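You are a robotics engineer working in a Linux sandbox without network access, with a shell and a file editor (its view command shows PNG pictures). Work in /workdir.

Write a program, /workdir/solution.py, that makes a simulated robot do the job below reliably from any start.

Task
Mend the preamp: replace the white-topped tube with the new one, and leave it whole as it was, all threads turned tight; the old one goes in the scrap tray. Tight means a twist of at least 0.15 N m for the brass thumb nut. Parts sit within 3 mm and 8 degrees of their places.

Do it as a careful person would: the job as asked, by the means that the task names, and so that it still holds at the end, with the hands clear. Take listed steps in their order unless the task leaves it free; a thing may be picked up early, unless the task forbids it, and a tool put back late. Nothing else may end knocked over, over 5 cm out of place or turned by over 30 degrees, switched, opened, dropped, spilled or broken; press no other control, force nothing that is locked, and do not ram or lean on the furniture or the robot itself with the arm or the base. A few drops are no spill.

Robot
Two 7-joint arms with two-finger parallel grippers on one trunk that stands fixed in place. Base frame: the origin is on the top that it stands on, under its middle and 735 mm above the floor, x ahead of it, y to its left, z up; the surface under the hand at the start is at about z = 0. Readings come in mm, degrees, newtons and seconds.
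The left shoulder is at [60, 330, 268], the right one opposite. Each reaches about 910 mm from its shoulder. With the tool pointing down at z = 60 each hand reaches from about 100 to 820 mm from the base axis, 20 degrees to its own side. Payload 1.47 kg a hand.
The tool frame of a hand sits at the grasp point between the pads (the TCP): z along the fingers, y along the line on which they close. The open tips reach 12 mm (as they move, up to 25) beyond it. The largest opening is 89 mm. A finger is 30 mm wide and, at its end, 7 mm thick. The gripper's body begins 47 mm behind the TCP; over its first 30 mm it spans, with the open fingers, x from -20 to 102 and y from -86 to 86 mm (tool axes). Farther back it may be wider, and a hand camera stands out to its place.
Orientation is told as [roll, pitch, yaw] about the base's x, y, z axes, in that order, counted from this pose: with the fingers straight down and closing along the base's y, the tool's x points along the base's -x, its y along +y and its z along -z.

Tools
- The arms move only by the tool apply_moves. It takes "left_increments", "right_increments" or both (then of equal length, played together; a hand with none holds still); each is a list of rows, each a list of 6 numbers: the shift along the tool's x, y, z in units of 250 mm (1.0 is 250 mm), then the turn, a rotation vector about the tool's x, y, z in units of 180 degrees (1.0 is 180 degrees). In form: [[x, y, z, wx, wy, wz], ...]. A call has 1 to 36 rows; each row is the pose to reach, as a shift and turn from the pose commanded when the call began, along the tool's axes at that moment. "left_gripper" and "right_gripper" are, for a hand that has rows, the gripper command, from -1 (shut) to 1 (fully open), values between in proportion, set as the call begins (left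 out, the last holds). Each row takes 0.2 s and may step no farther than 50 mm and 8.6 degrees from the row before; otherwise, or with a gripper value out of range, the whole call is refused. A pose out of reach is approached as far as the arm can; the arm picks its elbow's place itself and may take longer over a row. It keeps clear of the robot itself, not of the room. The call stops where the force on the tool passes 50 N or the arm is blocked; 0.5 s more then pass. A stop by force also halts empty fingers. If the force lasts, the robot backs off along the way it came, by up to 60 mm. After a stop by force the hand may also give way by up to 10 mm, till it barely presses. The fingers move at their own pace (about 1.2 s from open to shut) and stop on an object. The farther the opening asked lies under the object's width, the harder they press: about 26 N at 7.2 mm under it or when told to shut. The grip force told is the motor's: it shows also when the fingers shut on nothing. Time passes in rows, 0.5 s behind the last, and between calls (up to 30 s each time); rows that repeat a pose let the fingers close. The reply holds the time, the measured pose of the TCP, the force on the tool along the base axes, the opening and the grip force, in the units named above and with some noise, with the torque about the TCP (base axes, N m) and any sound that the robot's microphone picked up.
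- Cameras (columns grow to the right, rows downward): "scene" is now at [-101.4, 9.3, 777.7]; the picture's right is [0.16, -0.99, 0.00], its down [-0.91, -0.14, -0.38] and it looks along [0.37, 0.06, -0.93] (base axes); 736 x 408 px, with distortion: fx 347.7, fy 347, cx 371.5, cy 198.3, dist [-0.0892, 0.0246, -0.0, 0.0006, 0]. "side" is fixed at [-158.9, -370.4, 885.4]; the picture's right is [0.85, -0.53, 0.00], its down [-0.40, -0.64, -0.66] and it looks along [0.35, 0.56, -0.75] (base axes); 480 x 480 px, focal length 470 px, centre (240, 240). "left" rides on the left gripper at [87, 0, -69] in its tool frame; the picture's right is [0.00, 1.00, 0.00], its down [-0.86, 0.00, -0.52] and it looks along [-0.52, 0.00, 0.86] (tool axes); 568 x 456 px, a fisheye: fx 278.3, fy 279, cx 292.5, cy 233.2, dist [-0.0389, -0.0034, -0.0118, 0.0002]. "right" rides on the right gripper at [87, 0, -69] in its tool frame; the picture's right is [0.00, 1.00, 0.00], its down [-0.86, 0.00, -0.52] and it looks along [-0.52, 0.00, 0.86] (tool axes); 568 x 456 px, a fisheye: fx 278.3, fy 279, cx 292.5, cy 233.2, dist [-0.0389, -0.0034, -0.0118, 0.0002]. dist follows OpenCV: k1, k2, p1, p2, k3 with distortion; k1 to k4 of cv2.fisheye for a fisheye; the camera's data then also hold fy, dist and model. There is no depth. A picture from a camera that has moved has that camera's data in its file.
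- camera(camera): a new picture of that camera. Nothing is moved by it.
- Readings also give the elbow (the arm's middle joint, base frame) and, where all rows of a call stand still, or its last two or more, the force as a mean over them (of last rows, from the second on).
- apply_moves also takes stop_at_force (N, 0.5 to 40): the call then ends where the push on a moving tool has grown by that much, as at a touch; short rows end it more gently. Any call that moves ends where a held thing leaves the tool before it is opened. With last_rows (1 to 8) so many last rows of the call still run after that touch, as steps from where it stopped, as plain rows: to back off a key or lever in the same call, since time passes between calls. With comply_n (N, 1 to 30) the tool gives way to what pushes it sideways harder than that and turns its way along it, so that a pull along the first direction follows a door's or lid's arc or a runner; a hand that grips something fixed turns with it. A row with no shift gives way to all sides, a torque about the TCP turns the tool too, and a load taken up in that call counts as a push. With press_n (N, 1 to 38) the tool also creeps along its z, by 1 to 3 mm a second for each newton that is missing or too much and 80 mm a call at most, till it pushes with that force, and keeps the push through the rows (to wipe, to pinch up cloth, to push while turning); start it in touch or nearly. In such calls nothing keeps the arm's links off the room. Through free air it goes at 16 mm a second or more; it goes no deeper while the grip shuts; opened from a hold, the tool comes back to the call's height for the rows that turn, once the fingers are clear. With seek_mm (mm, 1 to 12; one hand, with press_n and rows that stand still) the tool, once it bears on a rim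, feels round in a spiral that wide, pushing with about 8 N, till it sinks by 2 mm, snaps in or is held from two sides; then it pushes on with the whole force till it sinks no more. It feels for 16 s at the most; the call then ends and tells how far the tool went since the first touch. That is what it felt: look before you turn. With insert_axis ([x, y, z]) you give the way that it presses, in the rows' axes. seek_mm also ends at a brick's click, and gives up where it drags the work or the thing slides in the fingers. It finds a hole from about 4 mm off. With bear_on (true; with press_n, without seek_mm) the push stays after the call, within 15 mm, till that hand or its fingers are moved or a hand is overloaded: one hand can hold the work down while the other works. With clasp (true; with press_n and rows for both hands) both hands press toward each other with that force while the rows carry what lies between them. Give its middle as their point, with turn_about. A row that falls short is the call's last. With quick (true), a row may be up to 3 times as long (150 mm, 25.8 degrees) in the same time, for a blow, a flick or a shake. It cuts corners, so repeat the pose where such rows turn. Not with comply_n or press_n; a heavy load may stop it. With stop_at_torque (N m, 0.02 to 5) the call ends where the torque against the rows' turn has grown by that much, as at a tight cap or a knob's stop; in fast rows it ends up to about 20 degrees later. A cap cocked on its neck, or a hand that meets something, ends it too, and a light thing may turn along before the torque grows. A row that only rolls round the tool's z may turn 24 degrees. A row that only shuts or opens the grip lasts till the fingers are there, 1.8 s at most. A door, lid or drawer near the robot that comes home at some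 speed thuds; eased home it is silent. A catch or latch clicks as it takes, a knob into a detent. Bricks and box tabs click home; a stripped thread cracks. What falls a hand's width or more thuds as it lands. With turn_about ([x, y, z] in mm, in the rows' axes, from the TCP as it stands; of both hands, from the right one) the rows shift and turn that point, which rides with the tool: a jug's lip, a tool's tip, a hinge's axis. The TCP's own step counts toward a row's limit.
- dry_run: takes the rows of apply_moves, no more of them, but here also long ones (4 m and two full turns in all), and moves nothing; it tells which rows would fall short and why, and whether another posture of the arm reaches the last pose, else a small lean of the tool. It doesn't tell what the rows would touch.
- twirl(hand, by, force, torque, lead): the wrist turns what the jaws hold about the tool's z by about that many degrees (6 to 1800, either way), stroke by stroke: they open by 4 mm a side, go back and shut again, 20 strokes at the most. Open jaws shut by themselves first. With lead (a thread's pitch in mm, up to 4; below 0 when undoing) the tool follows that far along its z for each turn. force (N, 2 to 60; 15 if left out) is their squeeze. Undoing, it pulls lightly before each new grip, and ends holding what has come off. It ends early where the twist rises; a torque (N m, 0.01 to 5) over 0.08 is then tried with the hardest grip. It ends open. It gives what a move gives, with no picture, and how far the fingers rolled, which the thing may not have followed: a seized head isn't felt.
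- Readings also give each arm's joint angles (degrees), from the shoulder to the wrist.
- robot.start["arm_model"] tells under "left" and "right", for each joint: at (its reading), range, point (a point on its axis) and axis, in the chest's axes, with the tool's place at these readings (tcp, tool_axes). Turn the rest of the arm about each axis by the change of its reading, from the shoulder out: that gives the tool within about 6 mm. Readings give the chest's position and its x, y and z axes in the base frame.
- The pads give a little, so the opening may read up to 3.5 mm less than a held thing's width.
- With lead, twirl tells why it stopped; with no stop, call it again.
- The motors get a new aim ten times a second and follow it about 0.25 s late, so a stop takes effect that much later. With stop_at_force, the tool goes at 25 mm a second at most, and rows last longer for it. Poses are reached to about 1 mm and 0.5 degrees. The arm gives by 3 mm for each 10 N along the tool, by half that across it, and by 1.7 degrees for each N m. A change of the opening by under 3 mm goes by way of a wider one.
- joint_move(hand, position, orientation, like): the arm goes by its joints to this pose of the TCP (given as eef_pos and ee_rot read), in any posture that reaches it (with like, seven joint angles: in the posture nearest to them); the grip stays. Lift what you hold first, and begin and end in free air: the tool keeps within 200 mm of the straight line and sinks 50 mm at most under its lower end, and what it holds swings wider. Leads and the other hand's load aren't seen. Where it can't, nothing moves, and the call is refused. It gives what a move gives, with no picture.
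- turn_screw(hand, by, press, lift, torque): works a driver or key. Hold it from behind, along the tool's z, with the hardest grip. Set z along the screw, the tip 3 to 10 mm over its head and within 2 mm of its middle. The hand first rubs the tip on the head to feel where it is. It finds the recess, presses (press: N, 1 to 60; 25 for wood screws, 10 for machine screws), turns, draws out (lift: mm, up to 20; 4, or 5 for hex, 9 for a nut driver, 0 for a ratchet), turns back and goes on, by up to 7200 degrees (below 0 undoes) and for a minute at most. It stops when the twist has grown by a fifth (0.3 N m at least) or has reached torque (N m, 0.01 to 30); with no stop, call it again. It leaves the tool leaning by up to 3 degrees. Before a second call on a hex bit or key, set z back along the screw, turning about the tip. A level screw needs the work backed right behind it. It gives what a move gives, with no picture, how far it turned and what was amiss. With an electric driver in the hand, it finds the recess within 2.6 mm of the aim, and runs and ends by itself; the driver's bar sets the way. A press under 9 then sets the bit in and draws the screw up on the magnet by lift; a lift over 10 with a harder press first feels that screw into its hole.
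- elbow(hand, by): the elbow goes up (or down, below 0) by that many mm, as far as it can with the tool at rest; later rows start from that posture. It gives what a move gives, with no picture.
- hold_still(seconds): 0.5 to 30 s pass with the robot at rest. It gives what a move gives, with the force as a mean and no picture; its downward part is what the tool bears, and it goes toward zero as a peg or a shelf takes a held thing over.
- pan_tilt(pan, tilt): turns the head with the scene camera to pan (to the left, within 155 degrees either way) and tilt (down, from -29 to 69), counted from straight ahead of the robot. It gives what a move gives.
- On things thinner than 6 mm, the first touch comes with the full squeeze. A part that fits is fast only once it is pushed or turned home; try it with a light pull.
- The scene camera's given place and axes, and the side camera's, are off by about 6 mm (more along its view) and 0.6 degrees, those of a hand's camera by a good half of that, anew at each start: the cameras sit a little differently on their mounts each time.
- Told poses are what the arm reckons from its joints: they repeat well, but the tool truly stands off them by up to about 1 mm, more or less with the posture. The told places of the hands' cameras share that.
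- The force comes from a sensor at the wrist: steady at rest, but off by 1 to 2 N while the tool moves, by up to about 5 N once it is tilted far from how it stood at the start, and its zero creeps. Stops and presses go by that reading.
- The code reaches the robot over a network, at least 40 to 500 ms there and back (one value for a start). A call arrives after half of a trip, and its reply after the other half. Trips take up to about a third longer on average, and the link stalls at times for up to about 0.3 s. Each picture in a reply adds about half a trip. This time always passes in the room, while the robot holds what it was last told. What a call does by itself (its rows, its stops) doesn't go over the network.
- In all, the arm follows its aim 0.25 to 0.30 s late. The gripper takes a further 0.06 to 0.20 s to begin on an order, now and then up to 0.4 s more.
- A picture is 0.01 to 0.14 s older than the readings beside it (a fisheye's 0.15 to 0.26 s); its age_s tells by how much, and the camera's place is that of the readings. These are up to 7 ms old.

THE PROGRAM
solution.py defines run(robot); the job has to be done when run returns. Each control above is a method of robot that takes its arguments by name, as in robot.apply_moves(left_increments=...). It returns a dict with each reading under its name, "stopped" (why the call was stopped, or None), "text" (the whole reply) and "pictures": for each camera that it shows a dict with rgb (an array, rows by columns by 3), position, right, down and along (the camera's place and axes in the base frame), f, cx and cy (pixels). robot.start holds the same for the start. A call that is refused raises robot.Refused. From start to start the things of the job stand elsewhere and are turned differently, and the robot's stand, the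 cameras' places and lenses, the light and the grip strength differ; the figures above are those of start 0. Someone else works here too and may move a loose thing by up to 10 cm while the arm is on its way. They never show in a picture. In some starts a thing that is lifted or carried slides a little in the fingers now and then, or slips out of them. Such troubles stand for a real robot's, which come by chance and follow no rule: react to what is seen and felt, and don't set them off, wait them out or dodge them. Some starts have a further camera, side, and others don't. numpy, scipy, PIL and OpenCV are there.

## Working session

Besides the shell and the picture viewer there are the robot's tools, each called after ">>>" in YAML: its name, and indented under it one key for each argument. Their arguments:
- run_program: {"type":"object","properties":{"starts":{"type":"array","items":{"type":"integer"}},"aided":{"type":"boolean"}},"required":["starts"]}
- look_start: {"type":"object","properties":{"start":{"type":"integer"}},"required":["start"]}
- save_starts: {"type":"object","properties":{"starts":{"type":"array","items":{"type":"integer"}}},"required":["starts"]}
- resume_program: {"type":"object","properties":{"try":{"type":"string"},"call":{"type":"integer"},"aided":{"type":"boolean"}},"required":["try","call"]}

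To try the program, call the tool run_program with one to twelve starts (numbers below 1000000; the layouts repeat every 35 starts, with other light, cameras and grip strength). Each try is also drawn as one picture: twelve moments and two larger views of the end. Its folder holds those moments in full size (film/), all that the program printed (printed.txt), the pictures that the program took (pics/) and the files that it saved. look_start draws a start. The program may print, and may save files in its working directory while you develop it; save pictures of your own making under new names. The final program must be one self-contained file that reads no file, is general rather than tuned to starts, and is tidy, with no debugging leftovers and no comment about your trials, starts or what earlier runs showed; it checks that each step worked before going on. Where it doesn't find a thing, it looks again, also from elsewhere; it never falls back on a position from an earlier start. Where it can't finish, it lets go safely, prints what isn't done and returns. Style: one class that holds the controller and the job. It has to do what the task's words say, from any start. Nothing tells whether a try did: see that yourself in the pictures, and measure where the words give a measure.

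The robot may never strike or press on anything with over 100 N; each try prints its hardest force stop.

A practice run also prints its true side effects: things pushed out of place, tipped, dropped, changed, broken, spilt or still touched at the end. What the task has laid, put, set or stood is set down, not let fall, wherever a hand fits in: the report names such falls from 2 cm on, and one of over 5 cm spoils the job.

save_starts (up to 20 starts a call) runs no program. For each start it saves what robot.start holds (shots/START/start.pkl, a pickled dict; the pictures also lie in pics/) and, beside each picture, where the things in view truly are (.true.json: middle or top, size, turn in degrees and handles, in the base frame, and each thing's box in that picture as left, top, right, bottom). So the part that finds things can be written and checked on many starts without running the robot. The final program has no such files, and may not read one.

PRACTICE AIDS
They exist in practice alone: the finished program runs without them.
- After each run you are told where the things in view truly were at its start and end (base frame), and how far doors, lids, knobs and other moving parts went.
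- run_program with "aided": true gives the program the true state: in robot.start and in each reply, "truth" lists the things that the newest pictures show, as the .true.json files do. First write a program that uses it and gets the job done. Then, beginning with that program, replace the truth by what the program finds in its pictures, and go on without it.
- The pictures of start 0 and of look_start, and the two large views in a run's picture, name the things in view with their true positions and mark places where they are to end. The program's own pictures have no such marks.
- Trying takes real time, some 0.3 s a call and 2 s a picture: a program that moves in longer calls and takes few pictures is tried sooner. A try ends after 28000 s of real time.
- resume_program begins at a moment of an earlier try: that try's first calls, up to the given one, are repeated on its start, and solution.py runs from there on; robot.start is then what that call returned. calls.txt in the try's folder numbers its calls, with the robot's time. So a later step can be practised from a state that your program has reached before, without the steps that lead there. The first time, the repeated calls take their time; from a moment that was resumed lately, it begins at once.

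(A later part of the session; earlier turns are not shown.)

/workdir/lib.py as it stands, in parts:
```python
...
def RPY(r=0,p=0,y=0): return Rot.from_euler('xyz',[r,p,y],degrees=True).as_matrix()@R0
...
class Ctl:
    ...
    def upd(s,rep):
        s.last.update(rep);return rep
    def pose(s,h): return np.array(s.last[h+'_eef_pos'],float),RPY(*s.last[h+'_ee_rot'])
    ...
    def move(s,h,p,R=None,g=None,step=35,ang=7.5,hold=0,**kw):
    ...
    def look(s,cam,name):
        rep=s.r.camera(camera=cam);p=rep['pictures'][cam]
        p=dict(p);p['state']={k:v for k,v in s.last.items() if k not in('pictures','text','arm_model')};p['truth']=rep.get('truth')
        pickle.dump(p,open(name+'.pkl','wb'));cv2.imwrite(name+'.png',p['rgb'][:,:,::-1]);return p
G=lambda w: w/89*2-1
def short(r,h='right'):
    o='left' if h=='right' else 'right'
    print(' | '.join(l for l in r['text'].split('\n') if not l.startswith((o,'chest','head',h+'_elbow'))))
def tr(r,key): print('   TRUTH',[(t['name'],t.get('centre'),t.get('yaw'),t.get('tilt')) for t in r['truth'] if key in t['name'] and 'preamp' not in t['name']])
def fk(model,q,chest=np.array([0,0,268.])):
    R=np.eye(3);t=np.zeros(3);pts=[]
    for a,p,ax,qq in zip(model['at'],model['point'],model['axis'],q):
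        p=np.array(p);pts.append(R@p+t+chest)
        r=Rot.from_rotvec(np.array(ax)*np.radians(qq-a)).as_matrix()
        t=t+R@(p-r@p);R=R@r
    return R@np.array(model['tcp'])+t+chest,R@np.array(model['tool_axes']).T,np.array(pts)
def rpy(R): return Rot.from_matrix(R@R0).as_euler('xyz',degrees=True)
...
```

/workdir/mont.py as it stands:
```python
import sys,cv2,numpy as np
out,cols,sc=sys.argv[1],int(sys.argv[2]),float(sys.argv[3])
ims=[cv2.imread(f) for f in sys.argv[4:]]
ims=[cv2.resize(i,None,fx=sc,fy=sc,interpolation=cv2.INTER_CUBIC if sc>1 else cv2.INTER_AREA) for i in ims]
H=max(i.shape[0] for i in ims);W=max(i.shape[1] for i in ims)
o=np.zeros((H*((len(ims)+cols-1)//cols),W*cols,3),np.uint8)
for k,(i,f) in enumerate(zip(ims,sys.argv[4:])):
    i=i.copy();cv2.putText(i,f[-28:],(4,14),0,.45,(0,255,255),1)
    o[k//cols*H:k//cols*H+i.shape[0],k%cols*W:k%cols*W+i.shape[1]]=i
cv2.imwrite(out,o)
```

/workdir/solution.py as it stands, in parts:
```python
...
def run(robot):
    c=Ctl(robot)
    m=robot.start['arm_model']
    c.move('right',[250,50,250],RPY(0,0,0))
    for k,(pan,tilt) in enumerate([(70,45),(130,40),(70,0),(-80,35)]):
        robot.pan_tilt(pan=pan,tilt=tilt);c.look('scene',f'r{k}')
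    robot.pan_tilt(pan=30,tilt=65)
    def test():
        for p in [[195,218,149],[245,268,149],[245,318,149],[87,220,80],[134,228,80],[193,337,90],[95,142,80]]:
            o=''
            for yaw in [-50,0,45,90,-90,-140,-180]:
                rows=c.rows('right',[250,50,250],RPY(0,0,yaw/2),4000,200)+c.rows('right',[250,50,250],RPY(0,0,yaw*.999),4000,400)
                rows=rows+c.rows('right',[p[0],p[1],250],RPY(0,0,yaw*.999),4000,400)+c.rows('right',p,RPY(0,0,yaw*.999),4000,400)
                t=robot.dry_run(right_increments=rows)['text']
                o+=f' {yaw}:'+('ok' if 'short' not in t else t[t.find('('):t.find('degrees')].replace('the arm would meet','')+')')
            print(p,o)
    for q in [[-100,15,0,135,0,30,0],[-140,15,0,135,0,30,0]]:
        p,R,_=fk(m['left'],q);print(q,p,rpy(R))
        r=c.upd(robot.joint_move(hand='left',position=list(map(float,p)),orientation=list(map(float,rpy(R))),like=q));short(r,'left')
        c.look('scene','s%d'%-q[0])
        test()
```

```bash
cd /workdir; sed -i 's/for q in \[\[-100,15,0,135,0,30,0\],\[-140,15,0,135,0,30,0\]\]/for q in [[-130,0,0,130,0,50,0],[-150,10,0,120,0,50,0]]/' solution.py; python3 -c "
from lib import *
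np.set_printoptions(precision=1,suppress=True)
d=pickle.load(open('shots/0/start.pkl','rb'));m=d['arm_model']
for q in [[-130,0,0,130,0,50,0],[-150,10,0,120,0,50,0]]:
  for h in ['left']:
    p,R,pts=fk(m[h],q);print(h,q,p,rpy(R),pts[3])
"
```

```text
left [-130, 0, 0, 130, 0, 50, 0] [-223.2  667.7  153.4] [ -0.   0. -50.] [ 26.2 370.2 561. ]
left [-150, 10, 0, 120, 0, 50, 0] [-365.   575.6  139.9] [ -0.   0. -30.] [-28.9 381.3 547.4]
```

>>> run_program:
  starts: [0]
  aided: true

```text
start 0: the program ran to its end; ended at 78 s after 112 calls; force stops 0; side effects: none; picture: runs/008_start0/film.png
truly, at the start (base frame, mm): tube cage middle [195.0, 150.0, 81.0], turned -90.0 degrees; tube middle [195.0, 176.0, 77.0], turned -90.0 degrees; tube middle [87.0, 220.0, 37.0], turned 159.0 degrees; brass thumb nut middle [195.0, 218.0, 129.0], turned -90.0 degrees; brass thumb nut middle [195.0, 82.0, 129.0], turned -90.0 degrees; white-topped tube middle [195.0, 124.0, 77.0], turned -90.0 degrees; scrap tray top [229.0, -220.0, 4.0], turned -89.0 degrees; teal band t-shirt middle [405.0, 572.0, 36.0], its own corners (two of the hem, then the upper outer ends) [[326.0, 572.0, 2.0], [398.0, 583.0, 2.0], [452.0, 479.0, 1.0], [350.0, 655.0, 1.0]], the middle of its top edge [487.0, 559.0, 5.0], 19% lying open; preamp leaflet middle [511.0, 132.0, 133.0], turned -94.0 degrees; tube preamp middle [219.0, 150.0, 72.0], turned -90.0 degrees; preamp board middle [225.0, 150.0, 12.0], turned -90.0 degrees
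truly, at the end (base frame, mm): tube cage middle [195.0, 150.0, 81.0], turned -90.0 degrees; tube middle [195.0, 176.0, 77.0], turned -90.0 degrees; tube middle [87.0, 220.0, 37.0], turned 159.0 degrees; brass thumb nut middle [195.0, 218.0, 129.0], turned -90.0 degrees; brass thumb nut middle [195.0, 82.0, 129.0], turned -90.0 degrees; white-topped tube middle [195.0, 124.0, 77.0], turned -90.0 degrees; scrap tray top [229.0, -220.0, 4.0], turned -89.0 degrees; tube preamp middle [219.0, 150.0, 72.0], turned -90.0 degrees; preamp board middle [225.0, 150.0, 12.0], turned -90.0 degrees; preamp leaflet middle [511.0, 132.0, 133.0], turned -94.0 degrees; scrap tray middle [229.0, -220.0, 14.0], turned -89.0 degrees; orange band t-shirt middle [395.0, -272.0, 36.0], its own corners (two of the hem, then the upper outer ends) [[474.0, -273.0, 2.0], [402.0, -283.0, 2.0], [348.0, -180.0, 1.0], [450.0, -355.0, 1.0]], the middle of its top edge [313.0, -259.0, 5.0], 19% lying open
 ) -140:(row 3:  the other arm; short by 82.0 mm and 0.0 ) -180:(row 3:  the other arm; short by 63.0 mm and 0.0 )
[95, 142, 80]  -50:ok 0:ok 45:ok 90:(row 4: joint 1, 7 at its end (1 is at the shoulder); short by 160.0 mm and 0.0 ) -90:ok -140:ok -180:ok
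[-150, 10, 0, 120, 0, 50, 0] [-365.   575.6  139.9] [ -0.   0. -30.]
time: 50.7 | left_eef_pos: [-365.8, 575.1, 139.6] | left_ee_rot: [0.0, -0.3, -29.9] | left_force: [-0.2, -0.5, -0.3] | left_moment: [0.08, -0.03, 0.0] | left_grip_width: 88.8 | left_grasp_force: 0.1 | left_joint angles: [-145.2, 10.3, -5.0, 119.6, 1.1, 50.4, -0.8]
[195, 218, 149]  -50:(row 4:  the other arm; short by 43.0 mm and 0.0 ) 0:ok 45:ok 90:(row 3: joint 1, 7 at its end (1 is at the shoulder); short by 85.0 mm and 0.0 ) -90:ok -140:ok -180:ok
[245, 268, 149]  -50:ok 0:ok 45:ok 90:(row 3: joint 1, 7 at its end (1 is at the shoulder); short by 132.0 mm and 0.0 ) -90:ok -140:ok -180:ok
[245, 318, 149]  -50:ok 0:ok 45:ok 90:(row 3: joint 1, 7 at its end (1 is at the shoulder); short by 183.0 mm and 0.0 ) -90:ok -140:ok -180:ok
[87, 220, 80]  -50:(row 3:  the other arm; short by 37.0 mm and 0.0 ) 0:(row 3:  the other arm; short by 31.0 mm and 0.0 ) 45:(row 3:  the other arm; short by 31.0 mm and 0.0 ) 90:(row 3: joint 1, 7 at its end (1 is at the shoulder); short by 113.0 mm and 0.0 ) -90:(row 3:  the other arm; short by 25.0 mm and 0.0 ) -140:(row 3:  the other arm; short by 35.0 mm and 0.0 ) -180:(row 3:  the other arm; short by 31.0 mm and 0.0 )
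[134, 228, 80]  -50:(row 3:  the other arm; short by 21.0 mm and 0.0 ) 0:(row 4:  the other arm; short by 130.0 mm and 0.0 ) 45:(row 3:  the other arm; short by 20.0 mm and 0.0 ) 90:(row 3: joint 1, 7 at its end (1 is at the shoulder); short by 107.0 mm and 0.0 ) -90:(row 4:  the other arm; short by 149.0 mm and 0.0 ) -140:(row 3:  the other arm; short by 20.0 mm and 0.0 ) -180:(row 4:  the robot's body; short by 36.0 mm and 0.0 )
[193, 337, 90]  -50:(row 3:  the other arm; short by 66.0 mm and 0.0 ) 0:(row 3:  the other arm; short by 21.0 mm and 0.0 ) 45:(row 3:  the other arm; short by 29.0 mm and 0.0 ) 90:(row 3: joint 1, 7 at its end (1 is at the shoulder); short by 205.0 mm and 0.0 ) -90:(row 3:  the other arm; short by 21.0 mm and 0.0 ) -140:(row 3:  the other arm; short by 29.0 mm and 0.0 ) -180:(row 3:  the other arm; short by 8.0 mm and 0.0 )
[95, 142, 80]  -50:ok 0:ok 45:ok 90:(row 4: joint 1, 7 at its end (1 is at the shoulder); short by 169.0 mm and 0.0 ) -90:ok -140:ok -180:ok
```

```bash
cd /workdir; cat > sh.sh <<'E'
sed -e 's/joint 1, 7 at its end (1 is at the shoulder)/J17/g; s/ the other arm/OA/g; s/short by //g; s/ and 0.0 //g;s/row /r/g' $1 | cut -c1-${2:-330}
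E
sh sh.sh runs/008_start0/printed.txt | head -11; python3 mont.py v/a.png 2 1.2 runs/008_start0/r?.png runs/008_start0/s1?0.png
```

```text
move right [250  50 250] -> [249.8, 49.7, 250.3] [-0.1, -0.1, -0.1] F [0.0, 0.7, -0.2] w 88.8 0.0 stop None t 2.0
[-130, 0, 0, 130, 0, 50, 0] [-223.2  667.7  153.4] [ -0.   0. -50.]
time: 22.0 | left_eef_pos: [-223.7, 667.4, 153.3] | left_ee_rot: [0.0, -0.2, -50.2] | left_force: [0.2, -0.2, -0.2] | left_moment: [0.03, 0.03, 0.01] | left_grip_width: 88.8 | left_grasp_force: 0.1 | left_joint angles: [-119.2, 0.2, -10.9, 129.8, 0.0, 50.2, -0.3]
[195, 218, 149]  -50:(r3: OA; 11.0 mm) 0:ok 45:ok 90:(r3: J17; 85.0 mm) -90:ok -140:ok -180:ok
[245, 268, 149]  -50:(r3: OA; 20.0 mm) 0:ok 45:ok 90:(r3: J17; 132.0 mm) -90:ok -140:ok -180:ok
[245, 318, 149]  -50:(r3: OA; 70.0 mm) 0:(r3: OA; 32.0 mm) 45:(r3: OA; 31.0 mm) 90:(r3: J17; 183.0 mm) -90:ok -140:(r3: OA; 28.0 mm) -180:ok
[87, 220, 80]  -50:(r3: OA; 44.0 mm) 0:(r3: OA; 22.0 mm) 45:(r3: OA; 29.0 mm) 90:(r3: J17; 113.0 mm) -90:(r3: OA; 44.0 mm) -140:(r3: OA; 32.0 mm) -180:(r3: OA; 22.0 mm)
[134, 228, 80]  -50:(r3: OA; 27.0 mm) 0:(r4: OA; 169.0 mm) 45:(r3: OA; 12.0 mm) 90:(r3: J17; 107.0 mm) -90:(r3: OA; 41.0 mm) -140:(r3: OA; 12.0 mm) -180:(r4: OA; 169.0 mm)
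[193, 337, 90]  -50:(r3: OA; 120.0 mm) 0:(r3: OA; 61.0 mm) 45:(r3: OA; 79.0 mm) 90:(r3: J17; 205.0 mm) -90:(r3: OA; 63.0 mm) -140:(r3: OA; 82.0 mm) -180:(r3: OA; 63.0 mm)
[95, 142, 80]  -50:ok 0:ok 45:ok 90:(r4: J17; 160.0 mm) -90:ok -140:ok -180:ok
[-150, 10, 0, 120, 0, 50, 0] [-365.   575.6  139.9] [ -0.   0. -30.]
```

View /workdir/v/a.png

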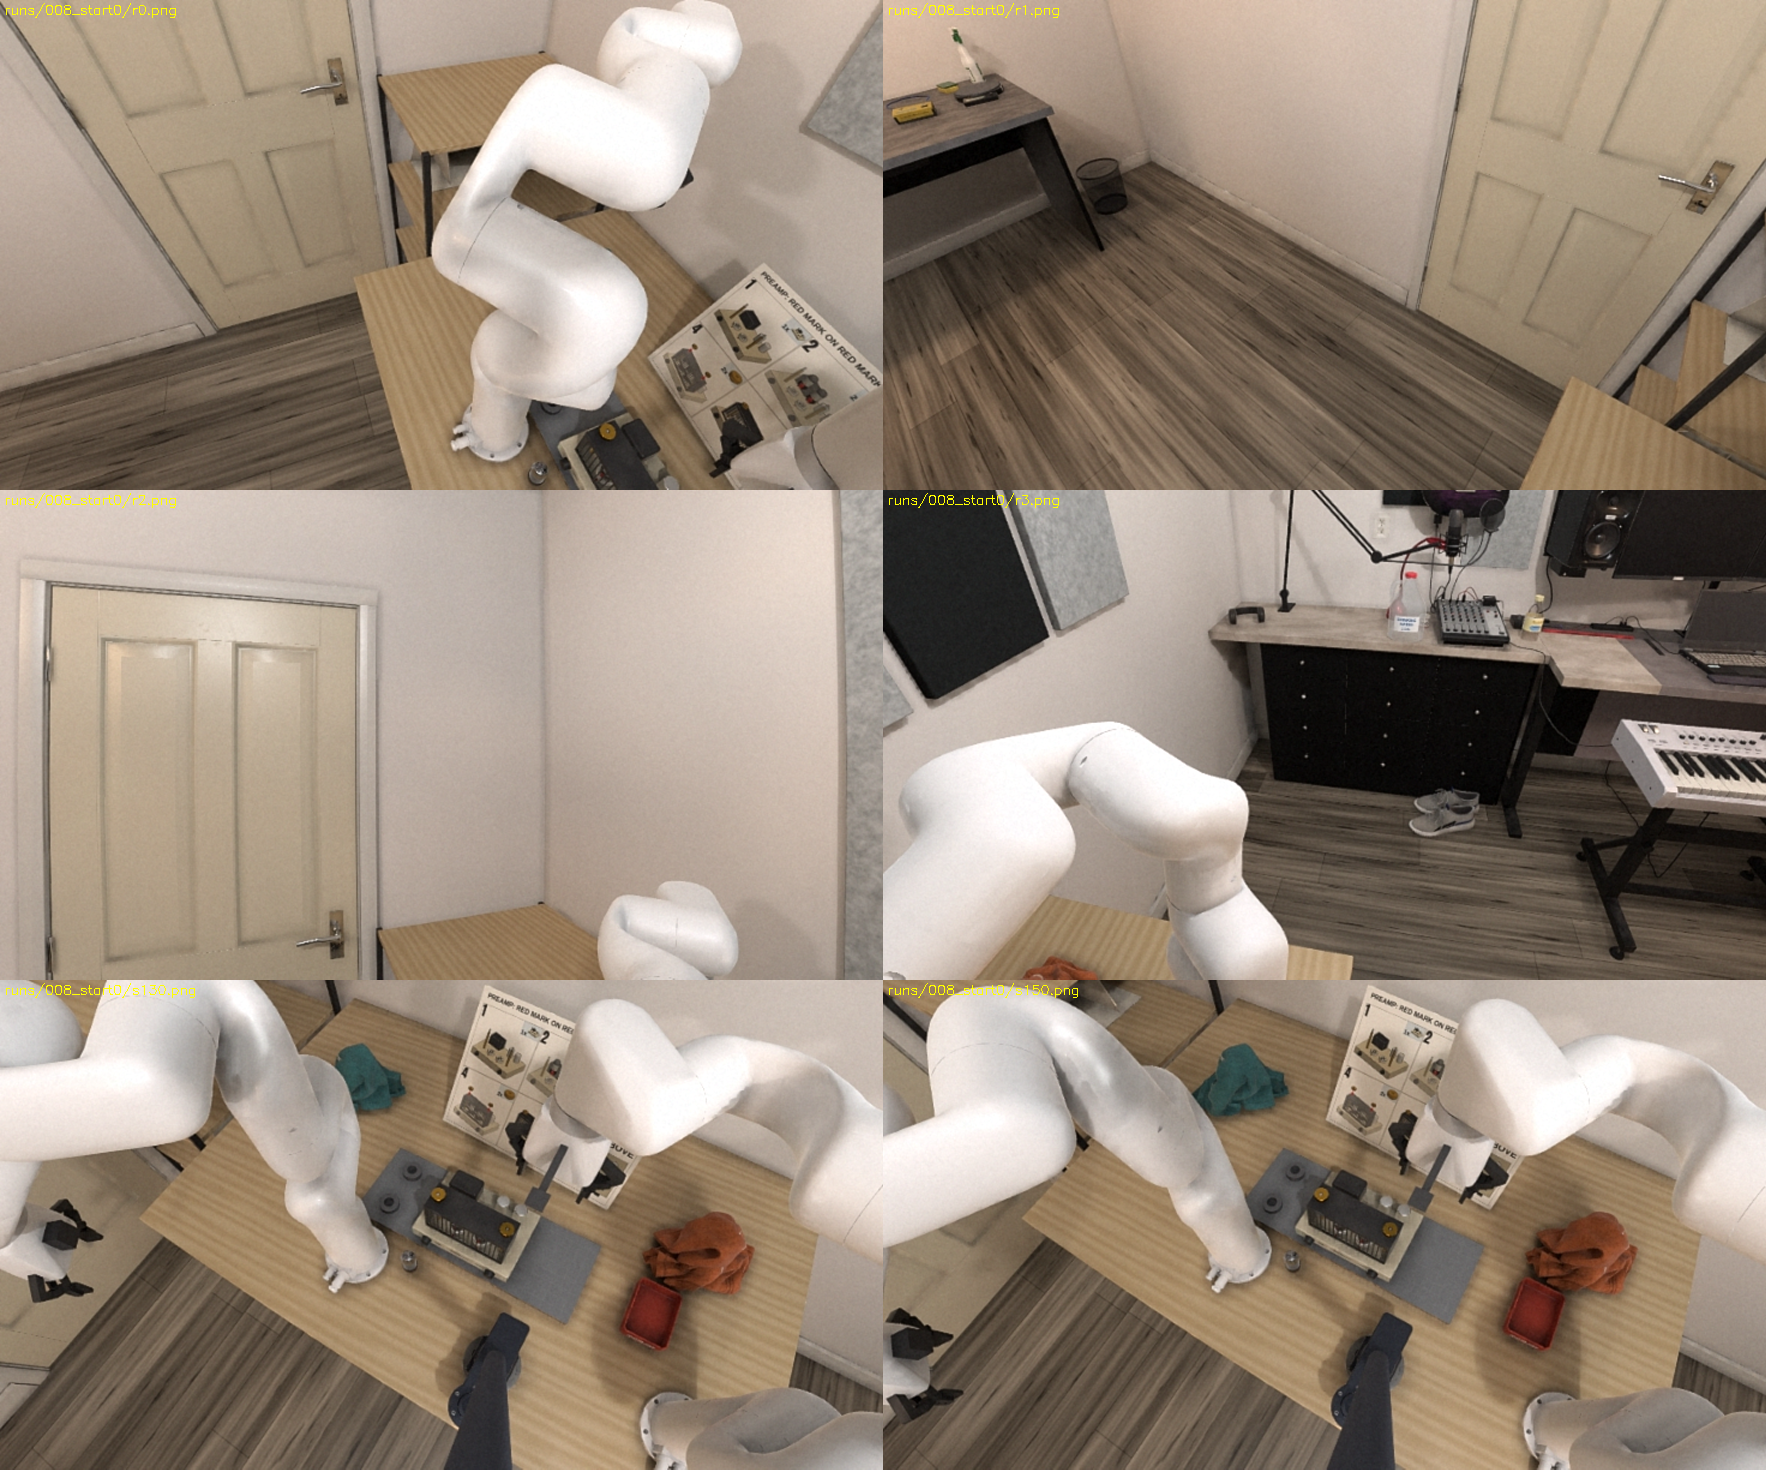

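```bash
cd /workdir; cat >> lib.py <<'E'
np.set_printoptions(precision=1,suppress=True)
def jmove(c,h,q,m):
    p,R,_=fk(m[h],q)
    r=c.upd(c.r.joint_move(hand=h,position=list(map(float,p)),orientation=list(map(float,rpy(R))),like=list(map(float,q))));short(r,h);return r
def grip(c,h,w,n=3):
    r=c.upd(c.r.apply_moves(**{h+'_increments':[[0]*6]*n,h+'_gripper':max(-1,min(1,G(w)))}));print('grip',w,r[h+'_grip_width'],r[h+'_grasp_force'],r[h+'_force'],r[h+'_eef_pos']);return r
E
cat > solution.py <<'E'
import sys,os
sys.path.insert(0,'/workdir')
from lib import *
def run(robot):
    c=Ctl(robot)
    m=robot.start['arm_model']
    jmove(c,'left',[-155,25,0,95,0,60,0],m)
    for k,(y,put) in enumerate([(82,[290,-60]),(218,[290,-10])]):
        c.move('right',[195,y,200],RPY(0,0,0),g=G(40),hold=2)
        c.move('right',[195,y,150],RPY(0,0,0),step=5,hold=2,stop_at_force=5)
        for k in range(6):
            r=c.upd(robot.twirl(hand='right',by=-1800,force=15,lead=-1.0));short(r);tr(r,'nut')
            if r['right_grasp_force']>3: break
        p,R=c.pose('right')
        r=c.move('right',p+[0,0,30],R,step=5);tr(r,'nut')
        c.move('right',put+[190],RPY(0,0,0))
        c.move('right',put+[45],RPY(0,0,0))
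        r=c.move('right',put+[28],RPY(0,0,0),step=2,stop_at_force=3);tr(r,'nut')
        grip(c,'right',40)
        p,R=c.pose('right')
        r=c.move('right',p+[0,0,160],R);tr(r,'nut')
    c.move('right',[260,150,190],RPY(0,0,0),g=1);c.look('right','c3')
    c.move('right',[195,150,180],RPY(0,0,-90),g=G(75),hold=2);c.look('right','c4')
    c.move('right',[195,150,122],RPY(0,0,-90),step=8,hold=2,stop_at_force=5)
    grip(c,'right',0,6);c.look('right','c5')
    p,R=c.pose('right')
    r=c.move('right',p+[0,0,20],R,step=2,stop_at_force=15);tr(r,'cage')
    if r['stopped']: return
    r=c.move('right',p+[0,0,115],R,step=5,stop_at_force=15);tr(r,'cage')
    if r['stopped']: return
    c.look('right','c6');c.look('scene','c7')
    c.move('right',[400,-100,240],RPY(0,0,-90))
    c.move('right',[400,-100,95],RPY(0,0,-90)) if False else None
E
```

```text
(no output)
```

>>> run_program:
  starts: [0]
  aided: true

```text
start 0: the program ran to its end; ended at 477 s after 36 calls; force stops 0; side effects: preamp cage is still touched; picture: runs/009_start0/film.png
truly, at the start (base frame, mm): tube cage middle [195.0, 150.0, 81.0], turned -90.0 degrees; tube middle [195.0, 176.0, 77.0], turned -90.0 degrees; tube middle [87.0, 220.0, 37.0], turned 159.0 degrees; brass thumb nut middle [195.0, 218.0, 129.0], turned -90.0 degrees; brass thumb nut middle [195.0, 82.0, 129.0], turned -90.0 degrees; white-topped tube middle [195.0, 124.0, 77.0], turned -90.0 degrees; scrap tray top [229.0, -220.0, 4.0], turned -89.0 degrees; teal band t-shirt middle [405.0, 572.0, 36.0], its own corners (two of the hem, then the upper outer ends) [[326.0, 572.0, 2.0], [398.0, 583.0, 2.0], [452.0, 479.0, 1.0], [350.0, 655.0, 1.0]], the middle of its top edge [487.0, 559.0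, 5.0], 19% lying open; preamp leaflet middle [511.0, 132.0, 133.0], turned -94.0 degrees; tube preamp middle [219.0, 150.0, 72.0], turned -90.0 degrees; preamp board middle [225.0, 150.0, 12.0], turned -90.0 degrees
truly, at the end (base frame, mm): tube cage middle [401.0, -102.0, 199.0], turned -90.0 degrees; tube middle [195.0, 176.0, 77.0], turned -90.0 degrees; tube middle [87.0, 220.0, 37.0], turned 159.0 degrees; brass thumb nut middle [291.0, -10.0, 16.0], turned 157.0 degrees; brass thumb nut middle [291.0, -60.0, 16.0], turned -92.0 degrees; white-topped tube middle [195.0, 124.0, 77.0], turned -90.0 degrees; scrap tray top [229.0, -220.0, 4.0], turned -89.0 degrees; orange band t-shirt middle [395.0, -272.0, 36.0], its own corners (two of the hem, then the upper outer ends) [[474.0, -273.0, 2.0], [402.0, -283.0, 2.0], [348.0, -180.0, 1.0], [450.0, -355.0, 1.0]], the middle of its top edge [313.0, -259.0, 5.0], 19% lying open; preamp leaflet middle [511.0, 132.0, 133.0], turned -94.0 degrees; scrap tray middle [229.0, -220.0, 14.0], turned -89.0 degrees; tube preamp middle [219.0, 150.0, 72.0], turned -90.0 degrees; preamp board middle [225.0, 150.0, 12.0], turned -90.0 degrees
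93.6, 216.1, 164.6] | right_ee_rot: [2.1, -0.6, -78.3] | right_force: [-0.6, 0.3, -0.6] | right_moment: [-0.02, -0.1, 0.02] | right_grip_width: 23.3 | right_grasp_force: 25.9 | right_joint angles: [47.8, 24.2, 34.0, 100.5, -17.9, 60.1, -13.1] | fingers rolled: -170.0 | strokes: 2 | stopped: it has come off its thread and is still held
   TRUTH [('brass thumb nut', [195.0, 217.0, 142.0], 78.0, 4), ('brass thumb nut', [291.0, -60.0, 16.0], -92.0, 0)]
move right [193.6 216.1 194.6] -> [193.4, 216.5, 194.7] [2.2, -0.6, -78.3] F [-0.7, 0.1, -0.2] w 23.3 25.9 stop None t 436.6
   TRUTH [('brass thumb nut', [195.0, 218.0, 172.0], 78.0, 4), ('brass thumb nut', [291.0, -60.0, 16.0], -92.0, 0)]
move right [290 -10 190] -> [290.2, -9.8, 190.1] [0.0, 0.3, -0.1] F [-0.5, 0.5, -0.4] w 23.3 26.0 stop None t 439.9
move right [290 -10  45] -> [290.0, -9.8, 44.3] [0.0, -0.2, 0.4] F [-0.7, 0.1, -0.6] w 23.3 25.5 stop None t 442.1
move right [290 -10  28] -> [290.7, -10.2, 38.8] [0.0, -0.2, 0.3] F [0.0, 0.5, 0.4] w 23.3 25.0 stop stopped in row 5 (right hand): the force on the tool changed by as much as was asked; the commanded pose now lies on the row's line, as far along as the tool got t 444.3
   TRUTH [('brass thumb nut', [291.0, -10.0, 16.0], 157.0, 2), ('brass thumb nut', [291.0, -60.0, 16.0], -92.0, 0)]
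grip 40 39.6 0.1 [-0.6, 0.1, 0.0] [290.7, -10.2, 38.8]
move right [290.7 -10.2 198.8] -> [290.6, -10.1, 198.8] [0.2, -0.3, -0.1] F [-0.5, 0.5, 0.3] w 39.6 0.1 stop None t 448.5
   TRUTH [('brass thumb nut', [291.0, -10.0, 16.0], 157.0, 0), ('brass thumb nut', [291.0, -60.0, 16.0], -92.0, 0)]
move right [260 150 190] -> [259.7, 149.8, 188.8] [-0.3, 0.1, 0.0] F [-0.3, 0.5, -0.1] w 88.8 0.0 stop None t 450.7
move right [195 150 180] -> [194.9, 150.0, 180.4] [-0.1, -0.1, -89.7] F [-0.2, 0.3, -0.1] w 74.7 0.1 stop None t 455.7
move right [195 150 122] -> [195.3, 150.0, 122.0] [0.2, 0.3, -90.2] F [-0.6, 0.1, 0.2] w 74.7 0.1 stop None t 460.4
grip 0 55.9 24.9 [-0.7, 0.1, -0.3] [194.8, 150.0, 122.1]
move right [194.8 150.  142.1] -> [195.6, 149.9, 142.2] [0.1, 0.3, -90.1] F [-0.7, 0.2, -1.8] w 55.9 25.9 stop None t 467.3
   TRUTH [('tube cage', [196.0, 149.0, 101.0], -90.0, 0)]
move right [194.8 150.  237.1] -> [194.8, 150.8, 236.9] [0.1, 0.2, -90.1] F [-0.3, 0.1, -1.5] w 55.9 26.2 stop None t 472.2
   TRUTH [('tube cage', [195.0, 150.0, 196.0], -90.0, 0)]
move right [ 400 -100  240] -> [399.8, -100.7, 240.8] [0.1, -0.1, -90.1] F [-0.5, 0.4, -1.3] w 55.9 25.8 stop None t 476.9
```

```bash
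cd /workdir; grep -A1 'fingers rolled' runs/009_start0/printed.txt | cut -c1-420; tail -5 runs/009_start0/calls.txt; python3 mont.py v/a.png 2 1.3 runs/009_start0/c[3456].png
```

```text
time: 87.3 | right_eef_pos: [194.6, 81.7, 152.6] | right_ee_rot: [0.0, 0.8, 39.0] | right_force: [0.0, 0.0, 0.0] | right_mean force: [-0.11, 0.19, -0.03] | right_moment: [0.01, -0.01, 0.01] | right_grip_width: 38.1 | right_grasp_force: 0.1 | right_joint angles: [42.6, -0.9, 29.0, 130.9, 1.1, 50.6, -148.1] | fingers rolled: -940.0 | strokes: 6
   TRUTH [('brass thumb nut', [195.0, 218.0, 129.0], -90.0, 0), ('brass thumb nut', [195.0, 82.0, 132.0], 129.0, 0)]
time: 150.4 | right_eef_pos: [194.4, 81.5, 154.6] | right_ee_rot: [-0.6, 0.6, 39.5] | right_force: [-0.2, -0.2, -0.1] | right_mean force: [-0.24, 0.06, -0.13] | right_moment: [0.04, -0.03, -0.01] | right_grip_width: 38.1 | right_grasp_force: 0.1 | right_joint angles: [39.1, -1.1, 32.8, 130.6, 0.5, 51.1, -147.9] | fingers rolled: -720.0 | strokes: 5
   TRUTH [('brass thumb nut', [195.0, 218.0, 129.0], -90.0, 0), ('brass thumb nut', [195.0, 82.0, 134.0], 128.0, 0)]
time: 196.3 | right_eef_pos: [193.8, 81.3, 159.7] | right_ee_rot: [-0.5, 0.2, 39.7] | right_force: [-0.2, -0.1, -0.4] | right_moment: [0.01, -0.02, 0.01] | right_grip_width: 24.8 | right_grasp_force: 26.5 | right_joint angles: [38.4, -2.1, 33.6, 130.7, 1.0, 51.5, -148.5] | fingers rolled: -540.0 | strokes: 4 | stopped: it has come off its thread and is still held
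   TRUTH [('brass thumb nut', [195.0, 218.0, 129.0], -90.0, 0), ('brass thumb nut', [195.0, 82.0, 140.0], -53.0, 0)]
--
time: 280.0 | right_eef_pos: [194.3, 217.4, 153.7] | right_ee_rot: [-0.5, 0.5, 79.7] | right_force: [0.1, 0.1, -0.3] | right_mean force: [0.16, -0.03, -0.18] | right_moment: [0.0, 0.01, -0.01] | right_grip_width: 38.1 | right_grasp_force: 0.0 | right_joint angles: [30.6, 34.9, 56.5, 98.7, -32.4, 64.8, -162.6] | fingers rolled: -800.0 | strokes: 5
   TRUTH [('brass thumb nut', [195.0, 218.0, 132.0], -11.0, 0), ('brass thumb nut', [291.0, -60.0, 16.0], -92.0, 0)]
time: 353.2 | right_eef_pos: [194.1, 217.4, 156.3] | right_ee_rot: [1.0, -1.1, -58.0] | right_force: [-0.2, 0.3, 0.0] | right_mean force: [-0.34, 0.34, -0.05] | right_moment: [-0.02, -0.03, 0.0] | right_grip_width: 37.7 | right_grasp_force: 0.1 | right_joint angles: [46.7, 25.6, 35.2, 100.2, -18.5, 59.8, -33.3] | fingers rolled: -644.0 | strokes: 6
   TRUTH [('brass thumb nut', [195.0, 218.0, 133.0], -94.0, 0), ('brass thumb nut', [291.0, -60.0, 16.0], -92.0, 0)]
time: 416.1 | right_eef_pos: [193.2, 217.4, 158.5] | right_ee_rot: [2.1, -1.0, -68.4] | right_force: [-0.4, 0.2, 0.2] | right_mean force: [-0.45, 0.17, 0.12] | right_moment: [-0.02, -0.05, 0.02] | right_grip_width: 37.7 | right_grasp_force: 0.1 | right_joint angles: [47.0, 25.2, 35.2, 100.5, -19.2, 59.7, -22.2] | fingers rolled: -710.0 | strokes: 5
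   TRUTH [('brass thumb nut', [195.0, 218.0, 135.0], -92.0, 0), ('brass thumb nut', [291.0, -60.0, 16.0], -92.0, 0)]
time: 434.1 | right_eef_pos: [193.6, 216.1, 164.6] | right_ee_rot: [2.1, -0.6, -78.3] | right_force: [-0.6, 0.3, -0.6] | right_moment: [-0.02, -0.1, 0.02] | right_grip_width: 23.3 | right_grasp_force: 25.9 | right_joint angles: [47.8, 24.2, 34.0, 100.5, -17.9, 60.1, -13.1] | fingers rolled: -170.0 | strokes: 2 | stopped: it has come off its thread and is still held
   TRUTH [('brass thumb nut', [195.0, 217.0, 142.0], 78.0, 4), ('brass thumb nut', [291.0, -60.0, 16.0], -92.0, 0)]
32 467.3 s apply_moves
33 472.2 s apply_moves
34 472.7 s camera
35 473.6 s camera
36 476.9 s apply_moves
```

View /workdir/v/a.png

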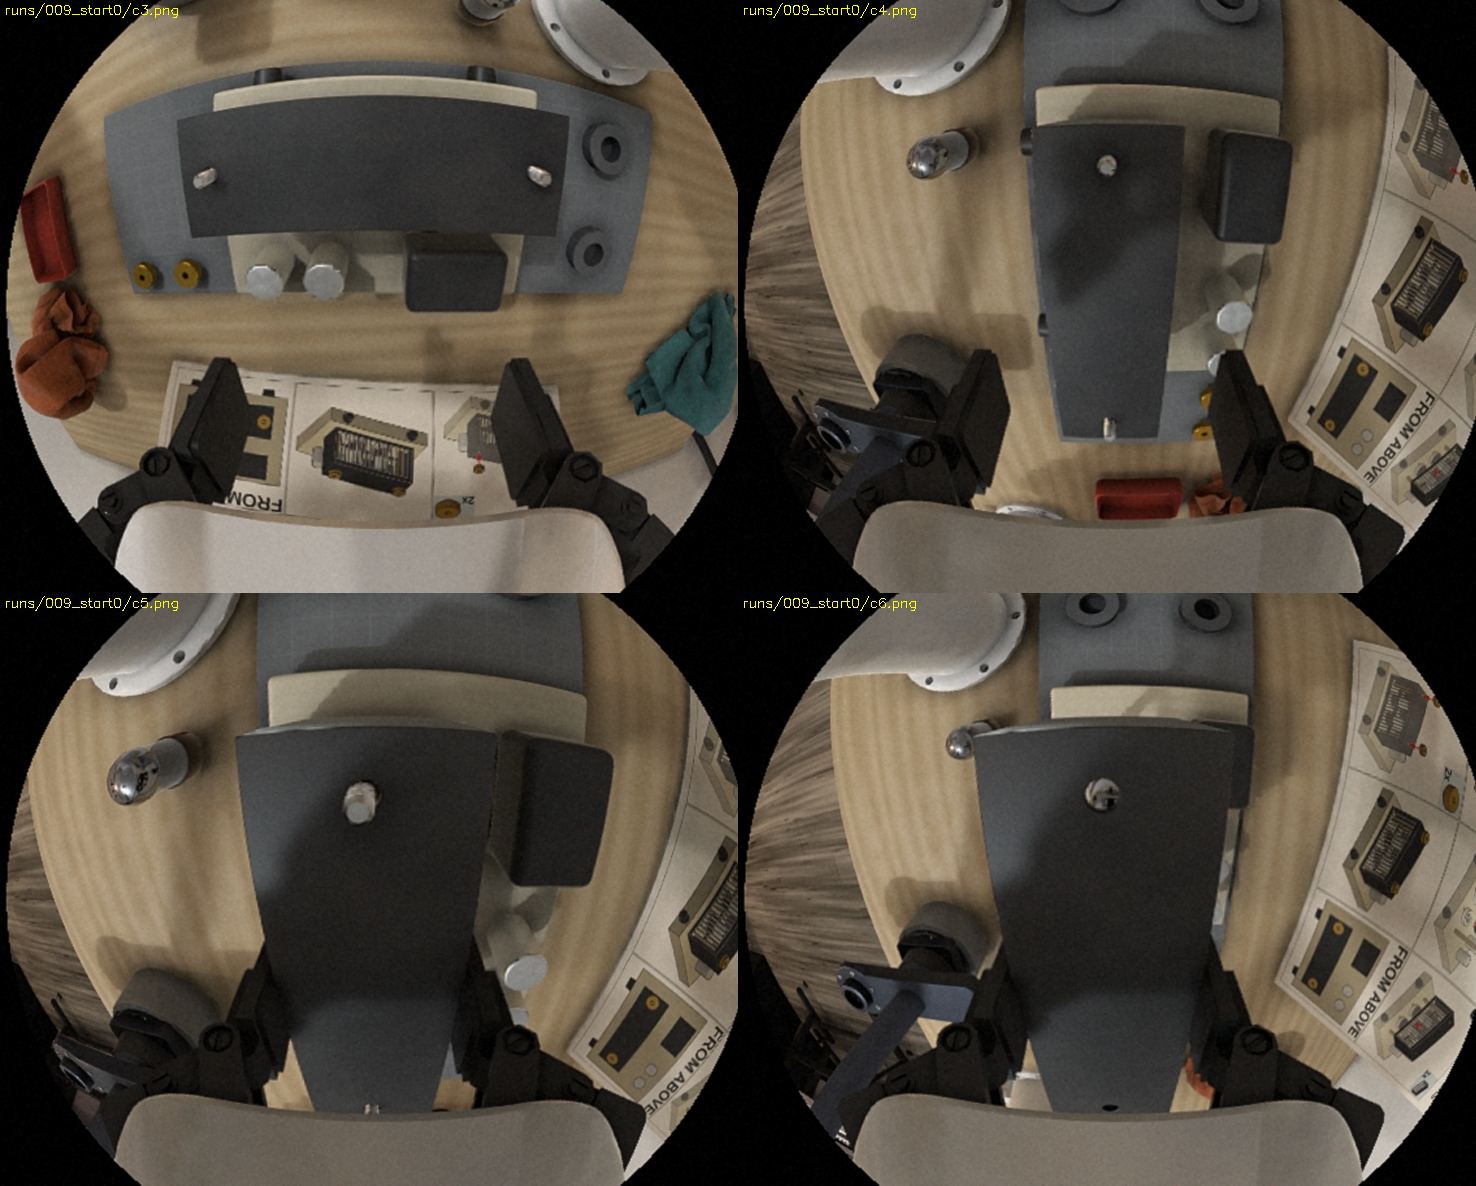

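```bash
cd /workdir; cat > solution.py <<'E'
import sys,os
sys.path.insert(0,'/workdir')
from lib import *
def run(robot):
    c=Ctl(robot)
    c.upd(robot.hold_still(seconds=0.5))
    c.move('right',[185,-40,240],RPY(0,0,0))
    c.move('right',[185,-40,105],RPY(0,0,0))
    r=c.move('right',[185,-40,85],RPY(0,0,0),step=2,stop_at_force=4);tr(r,'cage')
    grip(c,'right',80)
    c.move('right',[185,-40,200],RPY(0,0,0))
    c.move('right',[260,150,200],RPY(0,0,0));c.look('right','d0')
    c.move('right',[195,150,170],RPY(0,0,0));c.look('right','d1')
    c.move('right',[195,124,160],RPY(0,0,0),g=G(45));c.look('right','d2')
    c.move('right',[195,124,160],RPY(0,0,-90),g=G(45),hold=2);c.look('right','d3')
    c.move('right',[195,124,105],RPY(0,0,-90),step=8,hold=2,stop_at_force=5)
    grip(c,'right',0,6);c.look('right','d4')
    p,R=c.pose('right')
    for k in range(1,9):
        r=c.move('right',p+[0,0,2*k],R,step=2,hold=2);tr(r,'white');print([t for t in r['truth'] if t['name']=='tube preamp'])
        if 'sound' in r['text']: short(r)
E
```

```text
(no output)
```

>>> resume_program:
  try: "009_start0"
  call: 36
  aided: true

```text
start 0: the program ran to its end; ended at 527 s after 25 calls; force stops 0; side effects: preamp dead is still touched; picture: runs/010_start0/film.png
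truly, at the start (base frame, mm): tube cage middle [195.0, 150.0, 81.0], turned -90.0 degrees; tube middle [195.0, 176.0, 77.0], turned -90.0 degrees; tube middle [87.0, 220.0, 37.0], turned 159.0 degrees; brass thumb nut middle [195.0, 218.0, 129.0], turned -90.0 degrees; brass thumb nut middle [195.0, 82.0, 129.0], turned -90.0 degrees; white-topped tube middle [195.0, 124.0, 77.0], turned -90.0 degrees; scrap tray top [229.0, -220.0, 4.0], turned -89.0 degrees; teal band t-shirt middle [405.0, 572.0, 36.0], its own corners (two of the hem, then the upper outer ends) [[326.0, 572.0, 2.0], [398.0, 583.0, 2.0], [452.0, 479.0, 1.0], [350.0, 655.0, 1.0]], the middle of its top edge [487.0, 559.0, 5.0], 19% lying open; preamp leaflet middle [511.0, 132.0, 133.0], turned -94.0 degrees; tube preamp middle [219.0, 150.0, 72.0], turned -90.0 degrees; preamp board middle [225.0, 150.0, 12.0], turned -90.0 degrees
truly, at the end (base frame, mm): tube cage middle [187.0, -39.0, 51.0], turned 0.0 degrees; tube middle [195.0, 176.0, 77.0], turned -90.0 degrees; tube middle [87.0, 220.0, 37.0], turned 159.0 degrees; brass thumb nut middle [291.0, -10.0, 16.0], turned 157.0 degrees; brass thumb nut middle [291.0, -60.0, 16.0], turned -92.0 degrees; white-topped tube middle [195.0, 124.0, 92.0], turned -90.0 degrees; scrap tray top [229.0, -220.0, 4.0], turned -89.0 degrees; tube preamp middle [219.0, 150.0, 72.0], turned -90.0 degrees; preamp board middle [225.0, 150.0, 12.0], turned -90.0 degrees; preamp leaflet middle [511.0, 132.0, 133.0], turned -94.0 degrees; scrap tray middle [229.0, -220.0, 14.0], turned -89.0 degrees
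', [195.0, 123.0, 77.0], -90.0, 0)]
[{'name': 'tube preamp', 'centre': [219.0, 150.0, 72.0], 'size': [210.0, 162.0, 126.0], 'yaw': -90.0, 'tilt': 0, 'foot_top_z': [9.0, 135.0]}]
move right [194.3 124.3 108.5] -> [194.4, 123.9, 106.7] [0.1, 0.1, -90.1] F [-1.0, 2.5, -10.0] w 26.6 25.9 stop None t 515.5
   TRUTH [('white-topped tube', [195.0, 123.0, 79.0], -90.0, 0)]
[{'name': 'tube preamp', 'centre': [219.0, 149.0, 72.0], 'size': [210.0, 162.0, 126.0], 'yaw': -90.0, 'tilt': 0, 'foot_top_z': [9.0, 135.0]}]
move right [194.3 124.3 110.5] -> [195.3, 124.7, 115.6] [0.3, -0.5, -90.2] F [-0.4, -4.2, -1.2] w 26.6 26.3 stop None t 517.5
   TRUTH [('white-topped tube', [196.0, 124.0, 88.0], -90.0, 0)]
[{'name': 'tube preamp', 'centre': [219.0, 149.0, 72.0], 'size': [210.0, 162.0, 126.0], 'yaw': -90.0, 'tilt': 0, 'foot_top_z': [9.0, 135.0]}]
move right [194.3 124.3 112.5] -> [195.1, 124.7, 114.7] [0.4, -0.2, -89.8] F [0.0, -4.5, 1.4] w 26.6 26.4 stop None t 519.4
   TRUTH [('white-topped tube', [196.0, 124.0, 87.0], -90.0, 0)]
[{'name': 'tube preamp', 'centre': [219.0, 150.0, 72.0], 'size': [210.0, 162.0, 126.0], 'yaw': -90.0, 'tilt': 0, 'foot_top_z': [9.0, 135.0]}]
move right [194.3 124.3 114.5] -> [195.2, 124.6, 114.3] [0.1, 0.0, -90.0] F [0.0, -4.7, 2.3] w 26.6 25.2 stop None t 521.1
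   TRUTH [('white-topped tube', [196.0, 124.0, 87.0], -90.0, 0)]
[{'name': 'tube preamp', 'centre': [219.0, 150.0, 72.0], 'size': [210.0, 162.0, 126.0], 'yaw': -90.0, 'tilt': 0, 'foot_top_z': [9.0, 135.0]}]
move right [194.3 124.3 116.5] -> [193.9, 124.3, 115.6] [0.1, 0.2, -89.9] F [0.3, -2.4, -0.7] w 26.6 25.8 stop None t 522.9
   TRUTH [('white-topped tube', [194.0, 124.0, 88.0], -90.0, 0)]
[{'name': 'tube preamp', 'centre': [219.0, 150.0, 72.0], 'size': [210.0, 162.0, 126.0], 'yaw': -90.0, 'tilt': 0, 'foot_top_z': [9.0, 135.0]}]
move right [194.3 124.3 118.5] -> [192.6, 124.0, 116.6] [-0.1, -0.1, -90.5] F [-0.1, -0.1, -0.4] w 26.6 25.5 stop None t 524.9
   TRUTH [('white-topped tube', [193.0, 123.0, 89.0], -90.0, 0)]
[{'name': 'tube preamp', 'centre': [219.0, 150.0, 72.0], 'size': [210.0, 162.0, 126.0], 'yaw': -90.0, 'tilt': 0, 'foot_top_z': [9.0, 135.0]}]
move right [194.3 124.3 120.5] -> [194.4, 124.5, 120.1] [0.4, 0.0, -89.9] F [-0.3, 0.1, -0.3] w 26.6 26.3 stop None t 527.0
   TRUTH [('white-topped tube', [195.0, 124.0, 93.0], -90.0, 0)]
[{'name': 'tube preamp', 'centre': [219.0, 150.0, 72.0], 'size': [210.0, 162.0, 126.0], 'yaw': -90.0, 'tilt': 0, 'foot_top_z': [9.0, 135.0]}]
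```

```bash
cd /workdir; grep -v "^\[{" runs/010_start0/printed.txt | cut -c1-200 | sed -n 3,18p; tail -3 runs/010_start0/calls.txt; python3 mont.py v/a.png 2 1.7 runs/010_start0/d[0134].png
```

```text
move right [185 -40  85] -> [185.6, -39.2, 92.2] [0.0, 0.4, 0.4] F [-0.7, 0.6, -1.9] w 55.9 25.8 stop stopped in row 9 (right hand): the force on the tool changed by as much as was asked; the commande
   TRUTH [('tube cage', [187.0, -39.0, 51.0], 0.0, 0)]
grip 80 79.5 0.1 [-0.4, 0.3, -0.1] [185.5, -39.1, 92.0]
move right [185 -40 200] -> [184.8, -40.2, 200.5] [0.0, 0.0, 0.0] F [-0.4, 0.4, -0.3] w 79.5 0.0 stop None t 491.2
move right [260 150 200] -> [260.1, 150.2, 198.5] [-0.4, 0.2, 0.0] F [-0.5, 0.4, -0.3] w 79.5 0.1 stop None t 493.5
move right [195 150 170] -> [194.4, 149.7, 170.2] [0.2, 0.1, -0.1] F [-0.3, 0.1, -0.3] w 79.5 0.1 stop None t 496.0
move right [195 124 160] -> [195.8, 124.4, 160.1] [0.2, -0.3, 0.3] F [0.1, -0.1, -0.4] w 45.5 0.0 stop None t 498.5
move right [195 124 160] -> [195.3, 123.7, 160.7] [-0.3, -0.1, -90.2] F [-0.5, -0.2, -0.2] w 45.5 0.0 stop None t 503.4
move right [195 124 105] -> [194.3, 124.2, 104.4] [0.2, -0.1, -90.1] F [-0.2, 0.0, 0.0] w 45.5 0.0 stop None t 507.9
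grip 0 26.6 26.4 [0.0, 0.0, 0.4] [194.3, 124.3, 104.5]
move right [194.3 124.3 106.5] -> [194.3, 124.1, 104.5] [0.3, 0.0, -90.1] F [0.2, 1.3, -5.3] w 26.6 25.6 stop None t 513.4
   TRUTH [('white-topped tube', [195.0, 123.0, 77.0], -90.0, 0)]
move right [194.3 124.3 108.5] -> [194.4, 123.9, 106.7] [0.1, 0.1, -90.1] F [-1.0, 2.5, -10.0] w 26.6 25.9 stop None t 515.5
   TRUTH [('white-topped tube', [195.0, 123.0, 79.0], -90.0, 0)]
move right [194.3 124.3 110.5] -> [195.3, 124.7, 115.6] [0.3, -0.5, -90.2] F [-0.4, -4.2, -1.2] w 26.6 26.3 stop None t 517.5
   TRUTH [('white-topped tube', [196.0, 124.0, 88.0], -90.0, 0)]
59 522.9 s apply_moves
60 524.9 s apply_moves
61 527.0 s apply_moves
```

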